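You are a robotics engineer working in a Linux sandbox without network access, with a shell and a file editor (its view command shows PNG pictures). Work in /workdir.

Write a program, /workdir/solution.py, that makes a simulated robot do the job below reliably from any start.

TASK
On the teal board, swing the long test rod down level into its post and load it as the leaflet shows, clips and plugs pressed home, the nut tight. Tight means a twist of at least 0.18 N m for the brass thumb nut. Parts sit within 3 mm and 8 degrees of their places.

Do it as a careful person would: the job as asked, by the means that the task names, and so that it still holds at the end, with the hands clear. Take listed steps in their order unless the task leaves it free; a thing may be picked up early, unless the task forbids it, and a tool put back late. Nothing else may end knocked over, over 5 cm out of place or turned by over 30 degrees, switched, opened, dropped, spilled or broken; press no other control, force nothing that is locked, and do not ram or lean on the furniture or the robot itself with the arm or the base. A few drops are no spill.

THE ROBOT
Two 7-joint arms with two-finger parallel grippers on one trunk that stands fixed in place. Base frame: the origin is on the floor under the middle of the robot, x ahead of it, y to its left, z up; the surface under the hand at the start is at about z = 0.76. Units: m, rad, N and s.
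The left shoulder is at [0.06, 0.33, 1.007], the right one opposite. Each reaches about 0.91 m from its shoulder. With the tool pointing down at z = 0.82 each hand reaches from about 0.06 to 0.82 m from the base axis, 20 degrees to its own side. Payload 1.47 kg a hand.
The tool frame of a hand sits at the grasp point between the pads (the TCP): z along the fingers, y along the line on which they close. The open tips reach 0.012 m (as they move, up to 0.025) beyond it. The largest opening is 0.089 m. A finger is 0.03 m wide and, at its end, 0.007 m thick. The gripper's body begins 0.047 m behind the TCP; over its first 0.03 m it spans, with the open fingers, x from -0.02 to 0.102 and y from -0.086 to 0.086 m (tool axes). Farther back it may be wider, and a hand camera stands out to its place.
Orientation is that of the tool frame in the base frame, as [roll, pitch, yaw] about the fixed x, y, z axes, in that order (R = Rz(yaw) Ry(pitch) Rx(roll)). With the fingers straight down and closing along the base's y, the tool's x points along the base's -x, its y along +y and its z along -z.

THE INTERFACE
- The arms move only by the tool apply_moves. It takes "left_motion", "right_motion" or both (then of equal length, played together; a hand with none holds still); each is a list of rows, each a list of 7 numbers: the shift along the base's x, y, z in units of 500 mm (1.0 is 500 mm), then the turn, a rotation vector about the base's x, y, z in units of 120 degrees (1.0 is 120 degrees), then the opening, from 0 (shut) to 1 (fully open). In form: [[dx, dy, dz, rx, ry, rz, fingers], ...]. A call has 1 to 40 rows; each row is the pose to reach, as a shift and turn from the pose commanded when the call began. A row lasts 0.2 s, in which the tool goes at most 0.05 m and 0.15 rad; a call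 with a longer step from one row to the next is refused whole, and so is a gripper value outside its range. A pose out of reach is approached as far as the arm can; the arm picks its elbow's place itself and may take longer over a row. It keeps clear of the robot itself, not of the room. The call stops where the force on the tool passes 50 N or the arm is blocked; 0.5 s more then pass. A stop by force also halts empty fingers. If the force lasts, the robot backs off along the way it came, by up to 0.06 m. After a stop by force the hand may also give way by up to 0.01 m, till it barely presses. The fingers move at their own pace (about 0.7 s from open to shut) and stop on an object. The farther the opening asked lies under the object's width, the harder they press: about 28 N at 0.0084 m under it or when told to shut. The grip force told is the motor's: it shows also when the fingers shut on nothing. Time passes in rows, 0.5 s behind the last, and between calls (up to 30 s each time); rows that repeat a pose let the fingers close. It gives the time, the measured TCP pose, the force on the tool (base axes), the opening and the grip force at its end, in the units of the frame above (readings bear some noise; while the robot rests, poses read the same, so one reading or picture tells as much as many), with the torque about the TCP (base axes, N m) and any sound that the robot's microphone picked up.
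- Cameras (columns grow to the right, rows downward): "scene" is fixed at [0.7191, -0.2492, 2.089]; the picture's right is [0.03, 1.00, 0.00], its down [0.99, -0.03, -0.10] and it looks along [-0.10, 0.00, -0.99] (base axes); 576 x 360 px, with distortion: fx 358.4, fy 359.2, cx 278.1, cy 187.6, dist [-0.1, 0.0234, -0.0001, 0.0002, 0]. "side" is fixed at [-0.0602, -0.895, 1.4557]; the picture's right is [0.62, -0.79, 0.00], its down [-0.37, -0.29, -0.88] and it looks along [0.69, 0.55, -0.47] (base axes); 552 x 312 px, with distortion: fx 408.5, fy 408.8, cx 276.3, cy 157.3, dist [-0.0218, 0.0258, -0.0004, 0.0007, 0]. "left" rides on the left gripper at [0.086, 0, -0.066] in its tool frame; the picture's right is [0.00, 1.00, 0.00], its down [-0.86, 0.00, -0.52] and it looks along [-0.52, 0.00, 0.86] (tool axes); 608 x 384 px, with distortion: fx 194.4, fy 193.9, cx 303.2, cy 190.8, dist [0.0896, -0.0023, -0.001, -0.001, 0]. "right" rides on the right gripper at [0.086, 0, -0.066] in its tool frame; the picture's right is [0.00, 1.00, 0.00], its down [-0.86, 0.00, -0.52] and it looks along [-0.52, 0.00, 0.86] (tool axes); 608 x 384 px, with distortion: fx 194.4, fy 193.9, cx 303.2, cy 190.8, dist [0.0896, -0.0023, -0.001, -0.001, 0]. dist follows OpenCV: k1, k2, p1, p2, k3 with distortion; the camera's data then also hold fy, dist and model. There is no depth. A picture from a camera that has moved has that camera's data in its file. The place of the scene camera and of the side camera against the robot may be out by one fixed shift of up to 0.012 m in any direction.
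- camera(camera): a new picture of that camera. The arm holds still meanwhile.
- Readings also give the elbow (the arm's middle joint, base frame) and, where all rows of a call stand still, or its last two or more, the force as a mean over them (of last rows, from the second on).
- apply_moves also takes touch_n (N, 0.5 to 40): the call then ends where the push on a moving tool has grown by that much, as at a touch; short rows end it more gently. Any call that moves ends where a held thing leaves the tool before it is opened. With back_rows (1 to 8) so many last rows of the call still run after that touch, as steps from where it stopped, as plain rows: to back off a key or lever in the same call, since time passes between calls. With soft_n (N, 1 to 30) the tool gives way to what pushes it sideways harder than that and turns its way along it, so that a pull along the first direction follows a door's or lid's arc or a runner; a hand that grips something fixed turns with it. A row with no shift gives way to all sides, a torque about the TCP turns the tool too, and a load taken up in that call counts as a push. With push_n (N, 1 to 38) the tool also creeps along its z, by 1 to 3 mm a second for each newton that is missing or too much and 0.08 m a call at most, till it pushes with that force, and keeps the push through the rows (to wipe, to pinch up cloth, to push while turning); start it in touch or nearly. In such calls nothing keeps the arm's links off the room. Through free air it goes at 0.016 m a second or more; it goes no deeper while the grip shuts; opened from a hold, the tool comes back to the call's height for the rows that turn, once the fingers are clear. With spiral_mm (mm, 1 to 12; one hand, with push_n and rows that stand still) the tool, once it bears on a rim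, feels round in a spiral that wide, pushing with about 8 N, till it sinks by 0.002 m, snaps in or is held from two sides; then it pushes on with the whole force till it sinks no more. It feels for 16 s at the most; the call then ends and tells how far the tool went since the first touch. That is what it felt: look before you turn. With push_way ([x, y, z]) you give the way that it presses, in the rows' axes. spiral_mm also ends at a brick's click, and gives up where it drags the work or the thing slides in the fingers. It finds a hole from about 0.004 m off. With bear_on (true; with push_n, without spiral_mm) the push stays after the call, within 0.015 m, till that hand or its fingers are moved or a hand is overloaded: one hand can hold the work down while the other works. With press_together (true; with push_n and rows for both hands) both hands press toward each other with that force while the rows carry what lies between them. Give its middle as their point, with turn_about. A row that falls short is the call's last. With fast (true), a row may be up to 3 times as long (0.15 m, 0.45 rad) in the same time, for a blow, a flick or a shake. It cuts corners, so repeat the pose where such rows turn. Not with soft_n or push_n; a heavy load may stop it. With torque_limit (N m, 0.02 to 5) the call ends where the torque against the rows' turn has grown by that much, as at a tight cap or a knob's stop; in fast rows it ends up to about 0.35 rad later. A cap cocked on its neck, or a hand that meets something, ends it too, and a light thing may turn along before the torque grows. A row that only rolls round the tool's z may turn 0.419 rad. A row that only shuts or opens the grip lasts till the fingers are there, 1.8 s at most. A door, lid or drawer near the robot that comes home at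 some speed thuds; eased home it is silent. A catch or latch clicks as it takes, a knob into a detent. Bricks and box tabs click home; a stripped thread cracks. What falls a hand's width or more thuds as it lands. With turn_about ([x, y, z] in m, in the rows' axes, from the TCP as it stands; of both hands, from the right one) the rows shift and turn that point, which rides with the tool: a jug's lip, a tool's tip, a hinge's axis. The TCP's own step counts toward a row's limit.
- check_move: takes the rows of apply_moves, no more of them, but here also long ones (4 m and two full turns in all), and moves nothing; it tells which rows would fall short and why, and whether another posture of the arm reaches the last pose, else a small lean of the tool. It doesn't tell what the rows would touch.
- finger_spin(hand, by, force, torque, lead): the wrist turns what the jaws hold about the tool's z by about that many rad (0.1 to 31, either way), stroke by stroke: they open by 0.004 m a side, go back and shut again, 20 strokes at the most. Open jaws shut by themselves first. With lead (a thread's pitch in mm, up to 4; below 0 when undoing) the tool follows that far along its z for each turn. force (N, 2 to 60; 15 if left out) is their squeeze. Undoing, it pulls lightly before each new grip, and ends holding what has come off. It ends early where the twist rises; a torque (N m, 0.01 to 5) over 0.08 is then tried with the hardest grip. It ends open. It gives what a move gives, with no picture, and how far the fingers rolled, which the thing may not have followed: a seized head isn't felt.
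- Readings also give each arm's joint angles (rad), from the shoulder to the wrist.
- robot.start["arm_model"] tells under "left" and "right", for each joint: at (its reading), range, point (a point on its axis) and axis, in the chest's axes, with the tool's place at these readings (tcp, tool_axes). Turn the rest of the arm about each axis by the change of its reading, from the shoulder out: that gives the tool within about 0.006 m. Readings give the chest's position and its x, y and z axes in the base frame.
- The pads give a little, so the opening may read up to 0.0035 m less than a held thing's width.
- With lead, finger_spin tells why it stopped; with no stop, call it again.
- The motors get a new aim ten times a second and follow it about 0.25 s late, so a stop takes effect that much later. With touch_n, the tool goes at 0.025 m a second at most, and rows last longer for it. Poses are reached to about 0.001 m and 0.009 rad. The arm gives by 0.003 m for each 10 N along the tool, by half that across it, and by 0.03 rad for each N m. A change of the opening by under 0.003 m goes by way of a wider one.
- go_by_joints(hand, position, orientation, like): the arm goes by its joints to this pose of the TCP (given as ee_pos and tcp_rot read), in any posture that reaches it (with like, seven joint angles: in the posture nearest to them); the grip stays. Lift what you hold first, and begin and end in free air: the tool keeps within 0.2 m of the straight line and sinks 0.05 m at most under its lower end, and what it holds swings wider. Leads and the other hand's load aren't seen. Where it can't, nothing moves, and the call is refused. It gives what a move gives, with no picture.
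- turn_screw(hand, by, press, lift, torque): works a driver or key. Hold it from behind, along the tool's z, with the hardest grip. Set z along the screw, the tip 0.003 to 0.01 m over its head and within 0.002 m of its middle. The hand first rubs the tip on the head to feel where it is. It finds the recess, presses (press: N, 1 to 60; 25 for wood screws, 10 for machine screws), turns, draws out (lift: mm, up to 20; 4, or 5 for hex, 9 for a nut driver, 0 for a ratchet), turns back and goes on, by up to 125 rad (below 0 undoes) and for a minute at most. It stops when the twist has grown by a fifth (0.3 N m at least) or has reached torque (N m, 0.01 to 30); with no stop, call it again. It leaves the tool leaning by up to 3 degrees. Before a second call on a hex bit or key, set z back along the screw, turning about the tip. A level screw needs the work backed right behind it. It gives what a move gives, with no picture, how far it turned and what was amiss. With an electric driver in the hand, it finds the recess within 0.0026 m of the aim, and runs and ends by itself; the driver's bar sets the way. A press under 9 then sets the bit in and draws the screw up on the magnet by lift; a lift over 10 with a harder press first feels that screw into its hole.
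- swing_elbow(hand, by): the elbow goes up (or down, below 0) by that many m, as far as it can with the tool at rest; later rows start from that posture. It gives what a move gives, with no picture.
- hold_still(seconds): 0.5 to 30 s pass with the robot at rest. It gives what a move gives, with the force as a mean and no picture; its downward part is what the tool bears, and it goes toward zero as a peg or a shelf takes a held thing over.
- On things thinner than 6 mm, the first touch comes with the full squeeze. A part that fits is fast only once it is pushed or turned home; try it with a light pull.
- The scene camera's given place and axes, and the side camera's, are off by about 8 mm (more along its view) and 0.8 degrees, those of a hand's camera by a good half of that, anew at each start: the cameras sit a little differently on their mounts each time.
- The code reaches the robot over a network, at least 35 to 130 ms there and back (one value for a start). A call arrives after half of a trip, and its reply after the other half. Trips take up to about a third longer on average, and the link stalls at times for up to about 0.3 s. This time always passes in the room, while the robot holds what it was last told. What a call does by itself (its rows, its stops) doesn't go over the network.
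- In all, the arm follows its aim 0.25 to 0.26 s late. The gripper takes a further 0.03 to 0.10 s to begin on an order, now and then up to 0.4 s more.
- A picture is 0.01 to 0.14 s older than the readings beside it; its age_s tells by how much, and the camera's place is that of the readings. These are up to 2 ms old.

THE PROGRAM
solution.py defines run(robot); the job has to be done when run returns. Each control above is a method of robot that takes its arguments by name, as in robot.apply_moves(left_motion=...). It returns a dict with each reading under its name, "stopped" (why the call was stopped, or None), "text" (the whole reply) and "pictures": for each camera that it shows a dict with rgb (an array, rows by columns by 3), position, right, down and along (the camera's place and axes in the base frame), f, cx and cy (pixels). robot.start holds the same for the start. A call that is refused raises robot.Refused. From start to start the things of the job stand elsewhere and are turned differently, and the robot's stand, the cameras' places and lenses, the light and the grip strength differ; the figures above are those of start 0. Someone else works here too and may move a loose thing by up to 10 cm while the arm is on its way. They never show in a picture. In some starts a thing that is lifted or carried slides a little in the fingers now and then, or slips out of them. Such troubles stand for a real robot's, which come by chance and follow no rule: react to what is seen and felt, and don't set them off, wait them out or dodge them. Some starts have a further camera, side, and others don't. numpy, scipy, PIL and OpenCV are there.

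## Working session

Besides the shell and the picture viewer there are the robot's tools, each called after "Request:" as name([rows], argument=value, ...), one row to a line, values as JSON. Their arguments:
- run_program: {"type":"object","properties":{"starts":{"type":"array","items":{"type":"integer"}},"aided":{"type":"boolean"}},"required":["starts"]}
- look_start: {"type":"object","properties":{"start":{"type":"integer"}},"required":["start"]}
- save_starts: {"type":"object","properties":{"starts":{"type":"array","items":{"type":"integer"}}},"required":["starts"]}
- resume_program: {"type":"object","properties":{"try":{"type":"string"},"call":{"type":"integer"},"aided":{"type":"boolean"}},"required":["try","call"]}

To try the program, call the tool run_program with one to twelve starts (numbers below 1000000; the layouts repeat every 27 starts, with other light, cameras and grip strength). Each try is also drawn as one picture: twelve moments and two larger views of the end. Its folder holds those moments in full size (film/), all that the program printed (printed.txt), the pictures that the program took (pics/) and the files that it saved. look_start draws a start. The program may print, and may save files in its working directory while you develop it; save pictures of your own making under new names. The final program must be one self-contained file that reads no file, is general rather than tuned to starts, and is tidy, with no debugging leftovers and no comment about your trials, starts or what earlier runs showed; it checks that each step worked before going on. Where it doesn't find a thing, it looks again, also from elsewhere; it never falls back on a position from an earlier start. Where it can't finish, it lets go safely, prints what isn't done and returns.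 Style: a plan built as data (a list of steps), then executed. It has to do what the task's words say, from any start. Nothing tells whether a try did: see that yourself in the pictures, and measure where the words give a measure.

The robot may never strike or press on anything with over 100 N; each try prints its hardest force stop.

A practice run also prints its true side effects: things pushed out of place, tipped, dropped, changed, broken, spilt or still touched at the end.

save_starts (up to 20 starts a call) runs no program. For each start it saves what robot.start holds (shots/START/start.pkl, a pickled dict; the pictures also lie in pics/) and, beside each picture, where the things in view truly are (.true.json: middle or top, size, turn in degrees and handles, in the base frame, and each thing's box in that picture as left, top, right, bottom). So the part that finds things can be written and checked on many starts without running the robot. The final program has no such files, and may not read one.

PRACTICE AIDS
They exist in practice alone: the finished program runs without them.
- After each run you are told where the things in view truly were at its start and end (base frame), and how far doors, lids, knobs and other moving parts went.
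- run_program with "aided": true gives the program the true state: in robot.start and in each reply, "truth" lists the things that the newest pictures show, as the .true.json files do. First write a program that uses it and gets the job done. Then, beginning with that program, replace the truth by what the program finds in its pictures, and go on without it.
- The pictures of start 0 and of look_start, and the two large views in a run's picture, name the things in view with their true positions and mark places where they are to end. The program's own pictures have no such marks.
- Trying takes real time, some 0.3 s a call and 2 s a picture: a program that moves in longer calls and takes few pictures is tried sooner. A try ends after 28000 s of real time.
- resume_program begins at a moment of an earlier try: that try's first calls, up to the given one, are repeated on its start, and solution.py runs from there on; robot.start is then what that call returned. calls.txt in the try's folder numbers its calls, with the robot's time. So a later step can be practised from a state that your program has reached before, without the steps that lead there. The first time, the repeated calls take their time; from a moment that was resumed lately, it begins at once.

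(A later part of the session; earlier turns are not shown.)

```bash
cd /workdir; cat dev/s3_vis.py dev/s4_models.py dev/s5_parts.py
```

```text
# ---------------------------------------------------------------- models and pictures

def tube(diameter, along, axis=2, at=(0, 0, 0)):
    """A cylinder along one axis (sizes in mm), as a matrix that maps the unit cylinder onto it."""
    R = np.roll(np.eye(3), 2 - axis, axis=1)
    centre = np.array(at, float) + R[:, 2] * np.mean(along)
    return pose(centre * MM, R * [diameter, diameter, abs(along[1] - along[0])] * MM / 2)


def open_share(points, eye, boxes=(), tubes=()):
    """How much of the line from the eye to each point is free before it meets a solid (1 if all of it)."""
    share = np.ones(len(points))
    for solids, is_round in ((boxes, False), (tubes, True)):
        if len(solids) == 0 or len(points) == 0:
            continue
        into = np.linalg.inv(solids)
        start = points @ into[:, :3, :3].swapaxes(1, 2) + into[:, None, :3, 3]
        way = (eye - points) @ into[:, :3, :3].swapaxes(1, 2)
        way = np.where(np.abs(way) < 1e-9, 1e-9, way)
        middle, half = -start / way, 1 / np.abs(way)
        if is_round:
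            a = (way[..., :2] ** 2).sum(-1)
            mid = -(start[..., :2] * way[..., :2]).sum(-1) / a
            square = mid ** 2 - ((start[..., :2] ** 2).sum(-1) - 1) / a
            middle[..., :2] = mid[..., None]
            half[..., :2] = np.where(square > 0, np.sqrt(np.abs(square)), -1)[..., None]
        enter, leave = (middle - half).max(-1), (middle + half).min(-1)
        share = np.minimum(share, np.where(np.maximum(enter, 0) < np.minimum(leave, 1), 1 - leave, 1).min(0))
    return share


def hidden(points, eye, boxes=(), tubes=()):
    return open_share(points, eye, boxes, tubes) < 1


class Shape:
    """A thing made of boxes and cylinders, with the edges that a camera can see on it."""

    def __init__(self, boxes=(), tubes=(), loops=(), rounding=0.0, spacing=1.5):
        self.boxes, self.tubes = np.reshape(boxes, (-1, 4, 4)), np.reshape(tubes, (-1, 4, 4))
        self.rounding, self.spacing = rounding * MM, spacing * MM
        edges = [edge for B in self.boxes for edge in self.box_edges(B)]
        edges += [self.ring(C, end, False) for C in self.tubes for end in (-1, 1)]
        edges += [edge for kind, M in loops for edge in (
            [self.ring(M, 1, True)] if kind == "ring" else self.face_edges(M))]
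        points, tangents, a, b, radii = map(np.concatenate, zip(*edges))
        step = radii[:, None] + 0.2 * MM
        left, right, beyond = (self.contains(points + step * way) for way in (a - 0.5 * b, b - 0.5 * a, a + b))
        real = (left == right) | beyond | ((a * b).sum(1) > 0.9)
        self.points, self.tangents, self.face_a, self.face_b, self.radii = (v[real] for v in (points, tangents, a, b, radii))
        self.cores = [self.shrunk(S, by) for S, by in ((self.boxes, 0.3 * self.rounding + 5e-5), (self.tubes, 5e-5))]
        outer = self.points + unit(self.face_a + self.face_b) * self.radii[:, None]
        self.hull = outer[::2]

    def contains(self, points):
        return np.any([np.abs(apply(np.linalg.inv(B), points)).max(1) < 1 for B in self.boxes] + [np.zeros(len(points), bool)], 0)

    @staticmethod
    def shrunk(solids, by):
        out = solids.copy()
        out[:, :3, :3] *= 1 - by / np.linalg.norm(solids[:, :3, :3], axis=1, keepdims=True)
        return out

    def run(self, middle, half, a, b, radius):
        count = max(1, int(2 * np.linalg.norm(half) / self.spacing))
        points = middle + ((np.arange(count) + 0.5) / count * 2 - 1)[:, None] * half
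        return (points, *(np.tile(v, (count, 1)) for v in (unit(half), a, b)), np.full(count, radius))

    def box_edges(self, B):
        axes, r = unit(B[:3, :3].T), self.rounding
        halves = B[:3, :3].T - r * axes
        return [self.run(B[:3, 3] + s * halves[i - 1] + t * halves[i - 2], halves[i], s * axes[i - 1], t * axes[i - 2], r)
                for i in range(3) for s in (-1, 1) for t in (-1, 1)]

    def face_edges(self, B):
        up = unit(B[:3, 2])
        return [self.run(B[:3, 3] + B[:3, 2] + s * B[:3, 1 - i], B[:3, i], up, up, 0.0) for i in range(2) for s in (-1, 1)]

    def ring(self, C, end, flat):
        count = int(2 * np.pi * np.linalg.norm(C[:3, 0]) / self.spacing)
        angles = np.arange(count) * 2 * np.pi / count
        out = np.outer(np.cos(angles), C[:3, 0]) + np.outer(np.sin(angles), C[:3, 1])
        up = np.tile(unit(C[:3, 2]) * end, (count, 1))
        return C[:3, 3] + end * C[:3, 2] + out, np.cross(up, unit(out)), up, up if flat else unit(out), np.zeros(count)

    def outline(self, eye):
        """Visible edge points, their tangents and outward normals, and which of them lie on the silhouette."""
        view = unit(eye - self.points)
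        a, b = (view * self.face_a).sum(1), (view * self.face_b).sum(1)
        out = unit(np.cross(self.tangents, view) + 1e-9)
        bisector = unit(self.face_a + self.face_b)
        out *= np.where((out * bisector).sum(1) < 0, -1, 1)[:, None]
        rim = np.minimum(a, b) < 0.05
        points = self.points + np.where(rim[:, None], out, bisector) * self.radii[:, None]
        keep = np.maximum(a, b) > 0.05
        found = [(points[keep], self.tangents[keep], out[keep], rim[keep], np.where(rim[:, None], out, bisector)[keep])]
        for C in self.tubes:
            x, y, _ = apply(np.linalg.inv(C), eye)
            for s in (-1, 1) if np.hypot(x, y) > 1.2 else ():
                angle = np.arctan2(y, x) + s * np.arccos(1 / np.hypot(x, y))
                side = C[:3, 0] * np.cos(angle) + C[:3, 1] * np.sin(angle)
                points, tangents, out, _, _ = self.run(C[:3, 3] + side, C[:3, 2], unit(side), side, 0.0)
                found.append((points, tangents, out, np.ones(len(points), bool), out))
        points, tangents, out, rim, lift = map(np.concatenate, zip(*found))
        seen = ~hidden(points + lift * 0.25 * MM, eye, *self.cores)
        points, tangents, out, rim = points[seen], tangents[seen], out[seen], rim[seen]
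        beyond = points + out * 0.7 * MM
        rim &= ~hidden(beyond, 2 * beyond - eye, *self.cores)
        return points, tangents, out, rim


class Picture:
    """A camera picture; `carrier @ mount()` is the camera's pose (x right, y down, z along the view)."""

    def __init__(self, data, carrier=None, mount=None):
        self.rgb = np.asarray(data["rgb"])[..., :3].astype(np.float32)
        given = pose(data["position"], axes_from(data["along"], np.array(data["down"])))
        self.carrier = given if carrier is None else carrier
        self.mount = mount or (lambda: np.eye(4))
        self.focal = np.float32([data["f"], data.get("fy", data["f"])])
        self.centre = np.float32([data["cx"], data["cy"]])
        self.lens = np.float32(data.get("dist", np.zeros(5)))
        self.tones = cv2.GaussianBlur(np.sqrt(self.rgb + 6) * 16, (0, 0), 0.6)
        self.furnish([], [])

    def furnish(self, blockers, known):
        """Say which boxes may hide things in this picture, and which (shape, pose) pairs explain edges in it."""
        self.blockers, self.known, self.layers = np.reshape(blockers, (-1, 4, 4)), known, {}

    @property
    def camera(self):
        return self.carrier @ self.mount()

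    @property
    def eye(self):
        return self.camera[:3, 3]

    def pixels(self, local):
        """Pixel positions of points given in the camera's frame."""
        x, y = np.moveaxis(np.clip(local[..., :2] / np.maximum(local[..., 2:], 1e-3), -2.5, 2.5), -1, 0)
        k1, k2, p1, p2, k3 = self.lens
        r = x * x + y * y
        radial = 1 + r * (k1 + r * (k2 + r * k3))
        bent = [x * radial + 2 * p1 * x * y + p2 * (r + 2 * x * x), y * radial + p1 * (r + 2 * y * y) + 2 * p2 * x * y]
        return np.stack(bent, -1) * self.focal + self.centre

    def project(self, points):
        return self.pixels(apply(inverse(self.camera), points))

    def rays(self, pixels):
        K = np.array([[self.focal[0], 0, self.centre[0]], [0, self.focal[1], self.centre[1]], [0, 0, 1]], float)
        stop = (cv2.TERM_CRITERIA_COUNT, 20, 0)
        flat = cv2.undistortPointsIter(np.reshape(pixels, (-1, 1, 2)).astype(float), K, self.lens, None, None, stop)[:, 0]
        return unit(np.c_[flat, np.ones(len(flat))]) @ self.camera[:3, :3].T

    def inside(self, pixels, border=3):
        return ((pixels > border) & (pixels < np.array(self.rgb.shape[1::-1]) - 1 - border)).all(-1)

    def sees(self, points):
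        return self.inside(self.project(points)) & ~hidden(points, self.eye, self.blockers)


def sample(image, pixels):
    """Values of an image at an array of pixel positions."""
    flat = np.reshape(pixels, (-1, 2)).astype(np.float32)
    padded = np.resize(flat, (len(flat) // 1000 + 1, 1000, 2))
    values = cv2.remap(image, padded, None, cv2.INTER_LINEAR, borderMode=cv2.BORDER_REPLICATE)
    return values.reshape(-1, *image.shape[2:])[:len(flat)].reshape(np.shape(pixels)[:-1] + image.shape[2:])


def contour(picture, shape, T, blocked=True):
    """The shape's edges as the picture should show them: model points, pixels, pixel normals, silhouette flags."""
    local = inverse(picture.camera) @ T
    points, tangents, out, rim = shape.outline(inverse(local)[:3, 3])
    at = picture.pixels(apply(local, points))
    along = picture.pixels(apply(local, points + tangents * MM)) - at
    normals = unit(along[:, ::-1] * [1, -1] + 1e-9)
    outward = ((picture.pixels(apply(local, points + out * MM)) - at) * normals).sum(1)
    normals *= np.where(outward < 0, -1, 1)[:, None]
    keep = picture.inside(at) & (np.linalg.norm(along, axis=1) > 0.3 * np.abs(outward))
    if blocked:
        keep &= ~hidden(apply(T, points), picture.eye, picture.blockers)
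    return points[keep], at[keep], normals[keep], rim[keep]


def find_edges(image, at, normals, reach):
    """Along each normal, the offset (pixels) and strength of the likeliest edge within reach."""
    step = max(0.5, reach / 12)
    offsets = np.arange(-np.ceil(reach / step) - 2, np.ceil(reach / step) + 3) * step
    grid = at[:, None] + offsets[None, :, None] * normals[:, None]
    across = normals[:, None, ::-1] * [1, -1]
    values = sum(sample(image, grid + s * across) for s in (-1, 0, 1)).reshape(len(at), len(offsets), -1) / 3
    slope = np.linalg.norm(values[:, 2:] - values[:, :-2], axis=2) / (2 * step)
    before, here, after = slope[:, :-2], slope[:, 1:-1], slope[:, 2:]
    peaks = np.where((here >= before) & (here > after), here, 0)
    best = np.argmax(np.sqrt(peaks) * np.exp(-(offsets[2:-2] / reach) ** 2), 1)
    rows = np.arange(len(at))
    a, b, c = before[rows, best], here[rows, best], after[rows, best]
    return offsets[2:-2][best] + step * np.clip(0.5 * (a - c) / (a - 2 * b + c - 1e-6), -1, 1), peaks[rows, best]


def align(views, place, spread, reaches, layer=None):
    """Fit parameters so that model edges fall on picture edges.

    views: (picture, shape) pairs. place(x, i): pose of view i's shape in its camera's frame.
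    spread: prior standard deviations of x about zero. layer: a colour mask to follow instead of the tones.
    """
    x, spread = np.zeros(len(spread)), np.asarray(spread, float)
    for reach in reaches:
        rows, misses, weights = [], [], []
        for i, (picture, shape) in enumerate(views):
            local = place(x, i)
            points, at, normals, rim = contour(picture, shape, picture.camera @ local, not getattr(shape, "own", False))
            if layer:
                points, at, normals, rim = points[rim], at[rim], normals[rim], rim[rim]
            if len(points) < 4:
                continue
            miss, strength = find_edges(layer(picture) * 100 if layer else picture.tones, at, normals, reach)
            moved = picture.pixels(np.array([apply(place(x + d, i), points) for d in np.eye(len(x)) * 1e-5]))
            rows.append(((moved - at) * normals).sum(2).T / 1e-5)
            misses.append(miss)
            weights.append(np.clip(strength / 8, 0, 1) ** 2 * np.where(rim, 1, 0.5))
        if not rows:
            break
        J, miss, weight = np.vstack(rows), np.concatenate(misses), np.concatenate(weights)
        change = np.zeros(len(x))
        for scale in (1.0, 0.5, 0.3, 0.2):
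            w = weight / (1 + ((miss - J @ change) / max(0.35, reach * scale)) ** 2) / max(1.0, reach / 2) ** 2
            change = np.linalg.solve(J.T * w @ J + np.diag(spread ** -2.0), J.T @ (w * miss) - x / spread ** 2)
        x = x + change
    return x


def ramp(values, low, high):
    return np.clip((values - low) / (high - low), 0, 1)


def per_picture(compute):
    """Keep what a function of a picture has worked out with that picture."""
    def kept(picture, *arguments):
        if (compute, arguments) not in picture.layers:
            picture.layers[compute, arguments] = compute(picture, *arguments)
        return picture.layers[compute, arguments]
    return kept


@per_picture
def colours(picture):
    """Hue (degrees), saturation and brightness of a picture, balanced so that its light greys are neutral and near 1."""
    rgb = cv2.GaussianBlur(picture.rgb, (0, 0), 0.7)
    flat = rgb[::4, ::4].reshape(-1, 3)
    greys = flat[(np.ptp(flat, axis=1) < 0.22 * flat.max(1)) & (flat.max(1) < 250)]
    greys = greys[greys.sum(1) >= np.median(greys.sum(1))] if len(greys) > 50 else flat
    hsv = cv2.cvtColor((rgb / (np.median(greys, axis=0) + 1)).astype(np.float32), cv2.COLOR_RGB2HSV)
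    hsv[..., 1] *= hsv[..., 2] / (hsv[..., 2] + 0.04)
    return np.moveaxis(hsv, -1, 0)


def tint(saturation, *bands):
    """A layer that is near 1 where a picture has at least this saturation and a hue in one of the (middle, spread) bands."""
    @per_picture
    def layer(picture):
        h, s, _ = colours(picture)
        hues = [ramp(np.abs((h - hue + 180) % 360 - 180), 1.4 * spread, 0.8 * spread) for hue, spread in bands]
        return np.max(hues, axis=0) * ramp(s, 0.6 * saturation, 1.3 * saturation)
    return layer


@per_picture
def slate(picture):
    """A layer that is near 1 where a picture is dark grey."""
    _, s, v = colours(picture)
    return ramp(s, 0.3, 0.18) * ramp(v, 0.85, 0.6)


TEAL, RED, GREEN, BLUE = tint(0.25, (185, 17)), tint(0.32, (1, 11)), tint(0.26, (137, 20)), tint(0.42, (218, 13))
BRASS, ORANGE_AND_LIME = tint(0.32, (49, 12)), tint(0.4, (25, 9), (78, 13))

# ---------------------------------------------------------------- the kit (mm; board frame: origin under the board's middle, on the floor)

def about(size, middle=0.0):
    return middle - size / 2, middle + size / 2


def block(size, at, heights):
    return box(about(size[0], at[0]), about(size[1], at[1]), heights)


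SIGNS = list(itertools.product((-1, 1), repeat=2))
SLAB = block((280, 660), (0, 0), (760, 772))
PLATE = block((150, 390), (35, 0), (772, 778))
POST_SOCKET = block((24.5, 30.2), (20, 75), (778, 792))
PLUG_SOCKET = block((20.3, 34.3), (-20, -165), (778, 792))
POST_HOLDER = block((18, 24), (30, -260), (772, 788))
HOLDERS = [block((12.8, 28.1), (-60, -270), (772, 785.7)), block((4.4, 20), (-90, -180), (772, 786.2)),
           block((4.5, 28), (50, 260), (772, 790)), POST_HOLDER]
CORNERS = [box((35 + a * x0, 35 + a * 83.7), (b * y0, b * y1), (772, 777))
           for a, b in SIGNS for x0, y0, y1 in ((76, 177.5, 196.3), (57.7, 196.3, 203.6))]
PEGS = [tube(6.6, (772, 775.7), at=(x, y, 0)) for x, y in ((-90, -100), (-90, 100), (-90, 180), (-45, 270))]
PEG_BOXES = np.array(PEGS)
BOARD = Shape([SLAB, PLATE, POST_SOCKET, PLUG_SOCKET] + HOLDERS + CORNERS, PEGS, spacing=4,
              loops=[("face", block((4.4, 19.2), (-20, -165), (778, 792)))])

PIVOT = pose([0.020, -0.135, 0.857])
MOTOR = [box((27, 66), (-172, -93), (778, 912)), box((34, 108), (-192, -98), (815, 925)),
         box((8, 30), (-145, -125), (847, 867)), box((-12, 75), (-192, -160), (778, 785)),
         box((42, 108), (-75, 105), (-32, 32), pose([0, -0.128, 0.905]) @ turn(X, 38))]
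ROD_BOXES = [box((-2, 2), (-12, 304), (-8, 8))] + [box((-6.5, 6.5), about(3, s), (2.5, 5.5)) for s in (126, 152, 262, 296)]
ROD_WIDTH, ROD_RAISED, OVER_POST = 0.004, 54.8, 7
LEAFLET = pose([0.186, 0.298, 0.760])
SHEET = turn(Y, 28) @ pose(R=axes_from(-X, Z))
EASEL = box((-212, 212), (0, 302), (-110, 2), SHEET)
EASEL_AT_MOST = box((-275, 275), (-30, 302), (-110, 40), SHEET)
PRINT = Shape(loops=[("face", box((106, 197.5), (33.5, 69), (0, 1), SHEET))], spacing=3)
RISER_LEG = Shape(tubes=[tube(22, (760, 836), at=(182, -99, 0)), tube(38, (760, 766), at=(182, -99, 0))], spacing=3)
ROOM = [box((-175, 700), (-1200, 560), (660, 760)), box((200, 900), (520, 1200), (660, 1000)),
        box((155, 600), (-620, -70), (836, 858)), *RISER_LEG.tubes,
        box((205, 600), (-620, -70), (760, 836)), box((163, 600), (-620, -420), (760, 900)),
        box((175, 212), (-270, -190), (858, 888)), box((186, 200), (-420, -60), (858, 868)),
        box((225, 600), (-620, -70), (858, 920)), box((192, 310), (-75, -12), (845, 890)),
        box((270, 400), (-160, 10), (858, 972))]


UPRIGHT, ON_SIDE, ON_END = [np.eye(4)], [turn(X, 90)], [turn(Y, 90)]


class Part:
    """A loose part. Its frame has the origin under its middle, x along its length and z up as it is fitted.

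    holds: where fingers may grip it, as (turn of the closing line from y, width, half length, heights), in mm.
    seat: its place in the board's frame. entry: how far (mm) it goes in from the first touch.
    rests: the ways in which it can be put down. push: the force (N) that presses it home.
    proud: how far (mm) above its seat the hand may leave it, to be pressed home from above.
    """

    def __init__(self, name, colour, shape, holds=(), seat=None, entry=0, rests=UPRIGHT, push=0, proud=0):
        self.name, self.colour, self.shape, self.holds = name, colour, shape, holds
        self.seat, self.entry, self.rests, self.push, self.proud = seat, entry * MM, rests, push, proud * MM
        self.is_round = len(shape.boxes) == 0
        self.turns = np.array([turn(Z, a) for a in range(0, 360, 15 if self.is_round else 180)])
        rounded = [C @ turn(Z, a) @ np.diag([0.97, 0.42, 1, 1]) for C in shape.tubes for a in (0, 45, 90, 135)]
        self.solids = np.reshape(list(shape.boxes) + rounded, (-1, 4, 4))
        self.middle = (shape.hull.max(0) + shape.hull.min(0)) / 2
        self.bulk = self.solids[np.argmax(np.abs(np.linalg.det(self.solids))), :3, 3]

    def overturned(self, T):
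        """The pose in which its bulk is where it is in T, but the other way up."""
        return T @ pose(self.bulk) @ turn(X, 180) @ pose(-self.bulk)

    def differ(self, A, B):
        """Distance (m) and angle (degrees) between two of its poses, its symmetry allowed for."""
        cosine = A[:3, 2] @ B[:3, 2] if self.is_round else min(A[:3, 2] @ B[:3, 2], abs(A[:3, 0] @ B[:3, 0]))
        return np.linalg.norm(apply(A, self.middle) - apply(B, self.middle)), np.degrees(np.arccos(min(1.0, cosine)))


def seat(x, y, z):
    return pose(np.array([x, y, z]) * MM) @ turn(Z, 90)


def bore(diameter, height):
    """The two rims of a hole along z."""
    return [("ring", tube(diameter, (0, height)) @ turn(X, flip)) for flip in (0, 180)]


def disc(name, colour, diameter, height, z, entry):
    shape = Shape(tubes=[tube(diameter, (0, height))], loops=bore(9, height))
    holds = [(a, diameter, 1, (0, height)) for a in range(0, 180, 15)]
    return Part(name, colour, shape, holds, seat(20, 145, z), entry, UPRIGHT + ON_SIDE)


POST = Part("rest post", BLUE,
            Shape([block((14, 8), (0, 0), (0, 14)), block((21.7, 17.6), (0, 0), (14, 69))]
                  + [box(about(21.7), (s * 3, s * 8.8), (69, 81.5)) for s in (1, -1)], rounding=0.5),
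            [(0, 17.6, 10, (55, 75)), (90, 21.7, 8, (55, 75))], seat(20, 75, 779), 14, ON_SIDE + ON_END, push=12)
LEVEL = Part("bubble level", ORANGE_AND_LIME,
             Shape([box(about(44), about(15.7), (12, 18))]
                   + [box(about(20), (s * 3.8, s * 7.85), (0, 12)) for s in (1, -1)]
                   + [box((s * 16, s * 22), about(15.7), (18, 29)) for s in (1, -1)],
                   [tube(10.2, about(32), 0, (0, 0, 23.3))], rounding=0.7),
             [(0, 15.7, 10, (5, 18)), (90, 44, 7, (13, 28))], seat(20, 5, 853.3), 12, UPRIGHT + ON_SIDE, push=12)
SADDLE = Part("weight saddle", None,
              Shape([box(about(28), about(22), (17, 25))] + [box(about(28), (s * 2.35, s * 11), (0, 17)) for s in (1, -1)],
                    [tube(7.7, (25, 69.5))], rounding=0.4),
              [(0, 22, 13, (4, 25)), (90, 28, 10, (14, 25))], seat(20, 145, 849), 17, UPRIGHT + ON_SIDE + ON_END, push=12)
LARGE = disc("large weight", slate, 52, 12, 874, 44.5)
MEDIUM = disc("medium weight", RED, 40, 10.5, 886, 32.5)
SMALL = disc("small weight", GREEN, 29.6, 10, 896.5, 22)
WEIGHTS = [LARGE, MEDIUM, SMALL]
NUT = Part("thumb nut", BRASS, Shape(tubes=[tube(25.6, (3.5, 14)), tube(16, (0, 3.5))], loops=bore(8.5, 14)),
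           [(a, 25.5, 1, (3.5, 14)) for a in range(0, 180, 15)], seat(20, 145, 906.5), 12, UPRIGHT + ON_SIDE, proud=6.9)
PLUG = Part("power plug", RED,
            Shape([box(about(27.5), about(12.5), (12.3, 36))]
                  + [box((s * 3, s * 9), about(2.8), (0, 12.3)) for s in (1, -1)], rounding=1.2),
            [(0, 12.5, 12, (14, 35)), (90, 27.5, 5, (14, 35))], seat(-20, -165, 780), 12, ON_SIDE, push=25, proud=4.5)
PARTS = [POST, LEVEL, SADDLE, LARGE, MEDIUM, SMALL, NUT, PLUG]
POST_IN_HOLDER = seat(30, -260, 773)
ROD_END = Part("test rod", None, Shape([box((-2, 2), (222, 303), (-8, 8))] + ROD_BOXES[-2:]))
```

```bash
cd /workdir; cat dev/s8_grasp.py
```

```text
# ---------------------------------------------------------------- choosing grasps

FINGER_PLAY = 5 * MM
STAGING = [(-88, 0), (-88, 40), (-88, -40), (-88, 140), (-88, -140), (0, 270), (-15, -270), (95, 270)]
ROOM_WANTED = np.repeat([1.2, 2, 3, 4, 5], [2, 2, 4, 2, 7]) * MM


class Grasp:
    """The tool's pose in a part's frame, the width between the pads, and how poor a hold it is.

    Grasps of one kind differ only by the part's symmetry. In a rough one the part may turn as the fingers shut.
    """

    def __init__(self, tool, width, cost, kind, rough=False):
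        self.tool, self.width, self.cost, self.kind, self.rough = tool, width, cost, kind, rough


@functools.lru_cache(None)
def grasps(part):
    found = []
    for heading, width, half, heights in part.holds:
        width, reach = width * MM, tip_reach(width * MM)
        patch = np.array([(u, 0, z - np.mean(heights)) for u in np.linspace(-half, half, 7)
                          for z in np.linspace(*heights, 15)]) * MM
        leans = np.arange(-180, 180, 15 if part.is_round else 7.5)
        for lean, across, depth in itertools.product(leans, (0, -5, 5, -9, 9, -12, 12, -15, 15), (0, 2, 3.5, 5, 7, 10, 14)):
            tool = attitude(0, lean) @ pose([across * MM, 0, depth * MM - reach])
            x, _, z = apply(inverse(tool), patch).T
            cover = np.mean((np.abs(x) < 14.5 * MM) & (z < reach - 0.5 * MM) & (z > reach - 36 * MM))
            if cover < 0.3:
                continue
            cost = 3 * (1 - cover) + abs(across) / 10 + abs(depth - 7) / 30
            for flip in (0, 180):
                placed = pose([0, 0, np.mean(heights) * MM]) @ turn(Z, heading + flip) @ tool
                found.append(Grasp(placed, width, cost, (0 if part.is_round else heading + flip, lean, across, depth)))
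    palm = hand_boxes(0)[10:]
    free = {g.kind: None for g in found}
    for g in found:
        if free[g.kind] is None:
            free[g.kind] = gaps(g.tool @ palm, part.solids, 0.01).min() > 3 * MM
    return [g for g in found if free[g.kind]]


def rough_grasps(part, T, board):
    """Pinches in any direction across a part as it lies, each as deep as the ground allows."""
    cube = np.array(list(itertools.product(np.linspace(-1, 1, 7), repeat=3)))
    sizes = np.abs(np.linalg.det(part.solids))
    points, shares = np.concatenate([apply(T @ B, cube) for B in part.solids]), np.repeat(sizes / sizes.sum() / len(cube), len(cube))
    ends = np.array(list(itertools.product((-15.5, 0, 15.5), range(-32, 33, 16), [0]))) * MM
    found, depths = [], np.arange(15, -16, -1) * MM
    for yaw, lean, roll in itertools.product(range(0, 360, 10), range(-70, 71, 10), (0, -12, 12)):
        R = attitude(yaw, lean) @ turn(X, roll)
        (x, y, z), bulk = apply(inverse(R), points).T, apply(inverse(R) @ T, part.bulk)
        for across in (0, -6, 6, -11, 11, -16, 16):
            x0, y0, z0 = bulk + across * MM * X
            tips = apply(R, ends + [x0, y0, z0] + depths[:, None, None] * Z)
            tip = z0 + depths[np.argmax((tips[..., 2] - ground(board, tips)).min(1) > 0.0018)]
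            swept, held = (np.abs(x - x0) < 0.017) & (z < tip + MM), (np.abs(x - x0) < 0.014) & (z < tip - 0.0015)
            if shares[held].sum() > 0.1 and np.ptp(y[held]) > np.ptp(y[swept]) - 0.003 and z.min() > tip - 0.06:
                width = np.ptp(y[swept])
                tool = inverse(T) @ R @ pose([x0, y[swept].min() + width / 2, tip - tip_reach(width)])
                cost = -1.5 * np.log(shares[held].sum()) + 40 * width + abs(roll) / 15
                found.append(Grasp(tool, round(width / 0.002) * 0.002, cost, (yaw, lean, roll, across), True))
    return found


def rod_grips(angle):
    """Tool poses in the rod's frame that keep clear of its cross pins, each with the angle down to which it can be held."""
    def grip(along, yaw, lean):
        back = tip_reach(ROD_WIDTH) + 0.008 * abs(np.sin(np.radians(lean)))
        return pose([0, along * MM, -0.006]) @ attitude(yaw, lean) @ pose([0, 0, -back])
    leans = range(-54, 55, 18) if angle > 2 * OVER_POST else ()
    return [(grip(241, yaw, 0), 0) for yaw in (-90, 90)] + [(grip(207, yaw, lean), OVER_POST) for yaw in (-90, 90) for lean in leans]


def lean_cost(rise):
    """The cost of a tool's lean, from the upward part of its z axis."""
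    return (np.degrees(np.arccos(np.clip(-rise, -1, 1))) / 45) ** 2


def crowding(tools, width, boxes, ways, play=FINGER_PLAY):
    """For each tool pose, the cost of what stands near the hand as it comes in along the ways; inf where it would hit."""
    tools = np.reshape(tools, (-1, 4, 4))
    shut, wide = hand_boxes(width), hand_boxes(width + 2 * play)
    spare = np.full((len(tools), len(shut)), 0.02)
    for hand, back in [(shut, 0.0), (wide, 0.0), (wide, 0.02), (wide, 0.05)]:
        live = spare.min(1) > 0
        moved = tools[live].copy()
        moved[:, :3, 3] += back * (np.broadcast_to(ways, (len(tools), 3)))[live]
        spare[live] = np.minimum(spare[live], room(moved[:, None] @ hand, boxes, 0.013) - ROOM_WANTED)
    cost = np.clip(1 - spare[:, 2:].min(1) / 0.008, 0, 1) + 0.3 * np.clip(1 - spare[:, :2].min(1) / 0.002, 0, 1)
    return np.where(spare.min(1) > 0, cost, np.inf)


def strain(arm, tool, way, boxes):
    """The cost of the arm's posture at a tool pose and a little way back from it; inf if it has none."""
    cost = 0.0
    for T in (tool, shifted(tool, 0.06 * way)):
        q = arm.chain.posture(T)
        if q is None or gaps(arm.chain.link_boxes(q), boxes).min() < 0.01:
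            return np.inf
        cost = max(cost, 3 * max(0.0, 0.35 - arm.chain.slack(q)) + max(0.0, q[3] - 2.5) * 2)
    return cost + sum(2.5 for T in arm.failures if (np.array(apart(T, tool)) < [0.065, 20]).all())


class Carry:
    """A way to move a part: which arm, which grasp, and the pose in which it is set down."""

    def __init__(self, cost, arm, grasp, goal):
        self.cost, self.arm, self.grasp, self.goal = cost, arm, grasp, goal


def plan_carry(arms, part, start, goals, boxes, limit, options=None):
    """The cheapest carry of a part from its pose to any one of the goal poses, or None if all cost more than the limit."""
    options = options or grasps(part)
    tools = np.array([g.tool for g in options])
    goals = np.array(goals)
    rise_first, rise_last = tools[:, :3, 2] @ start[2, :3], (np.unique(goals[:, 2, :3].round(3), axis=0) @ tools[:, :3, 2].T).min(0)
    base = np.array([g.cost for g in options]) + 0.5 * lean_cost(rise_first) + lean_cost(rise_last)
    order = np.argsort(base, kind="stable")
    order = order[np.maximum(rise_first, rise_last)[order] < -0.2]
    best, endings = Carry(limit, None, None, None), {}

    def ending(arm, grasp):
        key = (arm.side, grasp.kind)
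        if key not in endings:
            if grasp.kind not in endings:
                ends = goals @ grasp.tool
                ends = ends[ends[:, 2, 2] < max(-0.2, ends[:, 2, 2].min() + 1e-3)]
                endings[grasp.kind] = ends, crowding(ends, grasp.width, boxes, Z) + lean_cost(ends[:, 2, 2])
            ends, costs = endings[grasp.kind]
            natural = ends[:, :2, 0] @ unit(ends[0, :2, 3] - arm.chain.points[0, :2])
            costs = costs + 0.2 * (1 - natural)
            endings[key] = (np.inf, None)
            for i in np.argsort(costs):
                if costs[i] < endings[key][0]:
                    endings[key] = min(endings[key], (costs[i] + strain(arm, ends[i], Z, boxes), ends[i]), key=lambda e: e[0])
        return endings[key]

    for first in range(0, len(order), 60):
        batch = order[first:first + 60]
        if base[batch[0]] >= best.cost:
            break
        for width in {options[i].width for i in batch}:
            group = [i for i in batch if options[i].width == width]
            picks = start @ tools[group]
            for i, pick, crowd in zip(group, picks, crowding(picks, width, boxes, -picks[:, :3, 2])):
                for arm in arms if base[i] + crowd < best.cost else ():
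                    cost, end = ending(arm, options[i])
                    cost += options[i].cost + 0.5 * lean_cost(pick[2, 2]) + crowd
                    cost += 0.5 * np.linalg.norm(pick[:2, 3] - arm.chain.points[0, :2])
                    if cost < best.cost:
                        cost += strain(arm, pick, -pick[:3, 2], boxes)
                    if cost < best.cost:
                        best = Carry(cost, arm, options[i], end @ inverse(options[i].tool))
    return best if best.arm else None


def free_spots(board, boxes):
    """The two places on the board that have most room for putting a part down."""
    places = [apply(board, [x * MM, y * MM, BOARD_TOP]) for x, y in STAGING]
    free = [gaps([pose(p + 0.04 * Z, np.eye(3) * [1e-3, 1e-3, 0.032])], boxes, 0.07).min() for p in places]
    return [places[i] for i in np.argsort(np.negative(free), kind="stable")[:2]]


def put_down(part, board, spot, rests):
    """Poses in which a part lies on a spot in one of the rests, at every 30 degrees of yaw."""
    poses = [pose(spot) @ turn(Z, yaw) @ T @ pose(-part.middle) for T in rests
             for yaw in range(0, 30 if part.is_round and abs(T[2, 2]) > 0.99 else 180 if T[2, 2] > 0.99 else 360, 30)]
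    return resting(part, board, np.array(poses))


def alike(part, poses):
    """All the poses that differ from these only by the part's symmetry."""
    return (np.reshape(poses, (-1, 1, 4, 4)) @ part.turns).reshape(-1, 4, 4)


def plan_move(arms, part, start, board, boxes):
    """The first carry on a part's way to its seat (None if no hand can get a hold), and whether it ends there."""
    seats = alike(part, shifted(board @ part.seat, part.proud * Z))
    direct = plan_carry(arms, part, start, seats, boxes, 9.0)
    if direct and direct.cost < 4.5:
        return direct, True
    best, total = direct, direct.cost + 1 if direct else 16.0
    rests = part.rests + (UPRIGHT if start[2, 2] > 0.999 and part.rests[0] is not UPRIGHT[0] else [])
    spots = free_spots(board, boxes)
    for spot, rest in itertools.product(spots, rests):
        stops = put_down(part, board, spot, [rest])
        if plan_carry(arms, part, start, alike(part, stops), boxes, total - 1.5) is None:
            continue
        for stop in stops:
            onward = plan_carry(arms, part, stop, seats, boxes, min(9.0, total - 1.2))
            first = onward and plan_carry(arms, part, start, alike(part, stop), boxes, total - onward.cost)
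            if first:
                best, total = first, first.cost + onward.cost
        if best is not direct:
            break
    spot = max(spots, key=lambda p: np.linalg.norm(p - start[:3, 3]))
    as_found = put_down(part, board, spot, [pose(R=start[:3, :3])])
    best = best or plan_carry(arms, part, start, alike(part, put_down(part, board, spot, rests)), boxes, 12.0)
    best = best or plan_carry(arms, part, start, alike(part, as_found), boxes, 12.0)
    best = best or plan_carry(arms, part, start, alike(part, as_found), boxes, 12.0, rough_grasps(part, start, board))
    return best, best is not None and best is direct


def costs_to(source, costs):
    """For each cell of a grid, the cost of the cheapest chain of neighbouring cells to the source cell."""
    total = np.full(costs.shape, np.inf)
    total[source] = 0
    for _ in range(2 * sum(costs.shape)):
        total = np.minimum(total, costs + ndimage.minimum_filter(total, footprint=ndimage.generate_binary_structure(3, 1)))
    return total


def downhill(total, cell):
    """The cells from one of them to the source of costs_to."""
    chain = [cell]
    while total[chain[-1]] > 0:
        near = np.clip(chain[-1] + np.int32([X, Y, Z, -X, -Y, -Z]), 0, np.subtract(total.shape, 1))
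        chain.append(min(map(tuple, near), key=total.__getitem__))
    return chain


def fall_risk(board, points):
    """How bad it would be if a part fell from each point: worse from high up, by the table's edge and in cramped places."""
    x, y, _ = np.moveaxis(apply(inverse(board), points), -1, 0)
    cramped = ramp(x, -0.03, 0.03) * ramp(np.abs(y + 0.04), 0.23, 0.18) + ramp(x, 0.11, 0.16)
    return (np.abs(points[..., 2] - ground(board, points)) + 0.02) * (1 + 4 * ramp(x, -0.09, -0.16) + 2 * cramped)


def free_shifts(arm, T, q, shifts, mine, boxes):
    """By which of the shifts a tool pose stays within the arm's reach, with room for the forearm and for the hand's boxes."""
    nodes, which = np.unique(np.round(shifts / 0.045) * 0.045, axis=0, return_inverse=True)
    found = [arm.chain.track([shifted(T, node)], q) for node in nodes]
    solids = np.array([np.r_[T @ mine, shifted(arm.chain.link_boxes((there or [q])[0])[:2], -node)] for there, node in zip(found, nodes)])
    solids, reached = solids[which.ravel()], np.array([bool(there) for there in found])[which.ravel()]
    solids[..., :3, 3] += shifts[:, None]
    return reached & (room(solids, boxes, MARGIN).min(1) > 0.9 * MARGIN)


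def low_ways(arm, board, swept, postures, boxes):
    """Paths with the ends and the turn of a swept one, on which the held part stays low over open ground; the best first.

    The hand keeps its first attitude up to a place with room to turn, and its last one from there on.
    """
    first, last, load = swept[0], swept[-1], apply(arm.hold.T, arm.hold.part.middle)
    yaw = sum(offset(A, B)[5] for A, B in zip(swept, swept[1:]))
    tilt = rotvec(rotation(-yaw * Z) @ last[:3, :3] @ first[:3, :3].T)
    turning = np.array([pose(R=rotation(share * yaw * Z) @ rotation(share * tilt) @ first[:3, :3]) @ pose(-load)
                        for share in np.linspace(0, 1, int((abs(yaw) + np.linalg.norm(tilt)) / 0.12) + 2)])
    mine = np.concatenate([hand_boxes(arm.opening), arm.hold.T @ arm.hold.part.solids])
    ends = np.array([apply(T, load) for T in (first, last)])
    span = np.abs(ends[1] - ends[0])
    size = np.where(span > 0.01, span / np.maximum(np.round(span / LOADED_STEP), 1), LOADED_STEP)
    low, high = np.minimum(ends.min(0) - 0.07, [board[0, 3] - 0.12, 1, 0]), ends.max(0) + [0.03, 0.07, 0.1]
    low[2] = TABLE + 0.02
    axes = [a + d * np.arange(np.ceil((lo - a) / d), (hi - a) / d) for a, d, lo, hi in zip(ends[0], size, low, high)]
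    grid = np.stack(np.meshgrid(*axes, indexing="ij"), -1)
    risk, fields = fall_risk(board, grid), []
    for T, q, end in zip((first, last), postures, ends):
        free = free_shifts(arm, T, q, grid.reshape(-1, 3) - end, mine, boxes).reshape(risk.shape)
        fields.append(costs_to(tuple(np.argmin(np.abs(axis - c)) for axis, c in zip(axes, end)), np.where(free, risk, np.inf)))
    total = fields[0] + fields[1] + len(turning) * risk
    for _ in range(1500):
        cell = np.unravel_index(np.argmin(total), total.shape)
        if total[cell] == np.inf:
            return
        total[cell], turned = np.inf, shifted(turning, grid[cell])
        if all(room(turned[::stride, None] @ mine, boxes, MARGIN).min() > 0.9 * MARGIN for stride in (5, 1)):
            there, onward = ([shifted(T, grid[c]) for c in downhill(field, cell)[1:-1]] for field, T in zip(fields, turning[[0, -1]]))
            yield [first, *there[::-1], *turned, *onward, last]
            total[np.linalg.norm(grid - grid[cell], axis=-1) < 0.06] = np.inf


def choose(arms, options, width, boxes, play=FINGER_PLAY):
    """Of options (cost, tool poses to pass through), the one that suits an arm best: (arm, tool poses)."""
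    best = (np.inf, None, None)
    for cost, tools in sorted(options, key=lambda option: option[0]):
        if cost >= best[0]:
            break
        tools = np.array(tools)
        cost += crowding(tools, width, boxes, -tools[:, :3, 2], play).max()
        for arm in arms if cost < best[0] else ():
            total = cost + max(strain(arm, T, -T[:3, 2], boxes) for T in tools)
            total += 0.5 * np.linalg.norm(tools[0, :2, 3] - arm.chain.points[0, :2]) + 0.3 * arm.parked
            if total < best[0] and (np.abs(np.diff([arm.chain.posture(T) for T in tools], axis=0)) < 0.8).all():
                best = (total, arm, tools)
    if best[1] is None:
        raise Trouble("no arm can get there")
    return best[1:]
```

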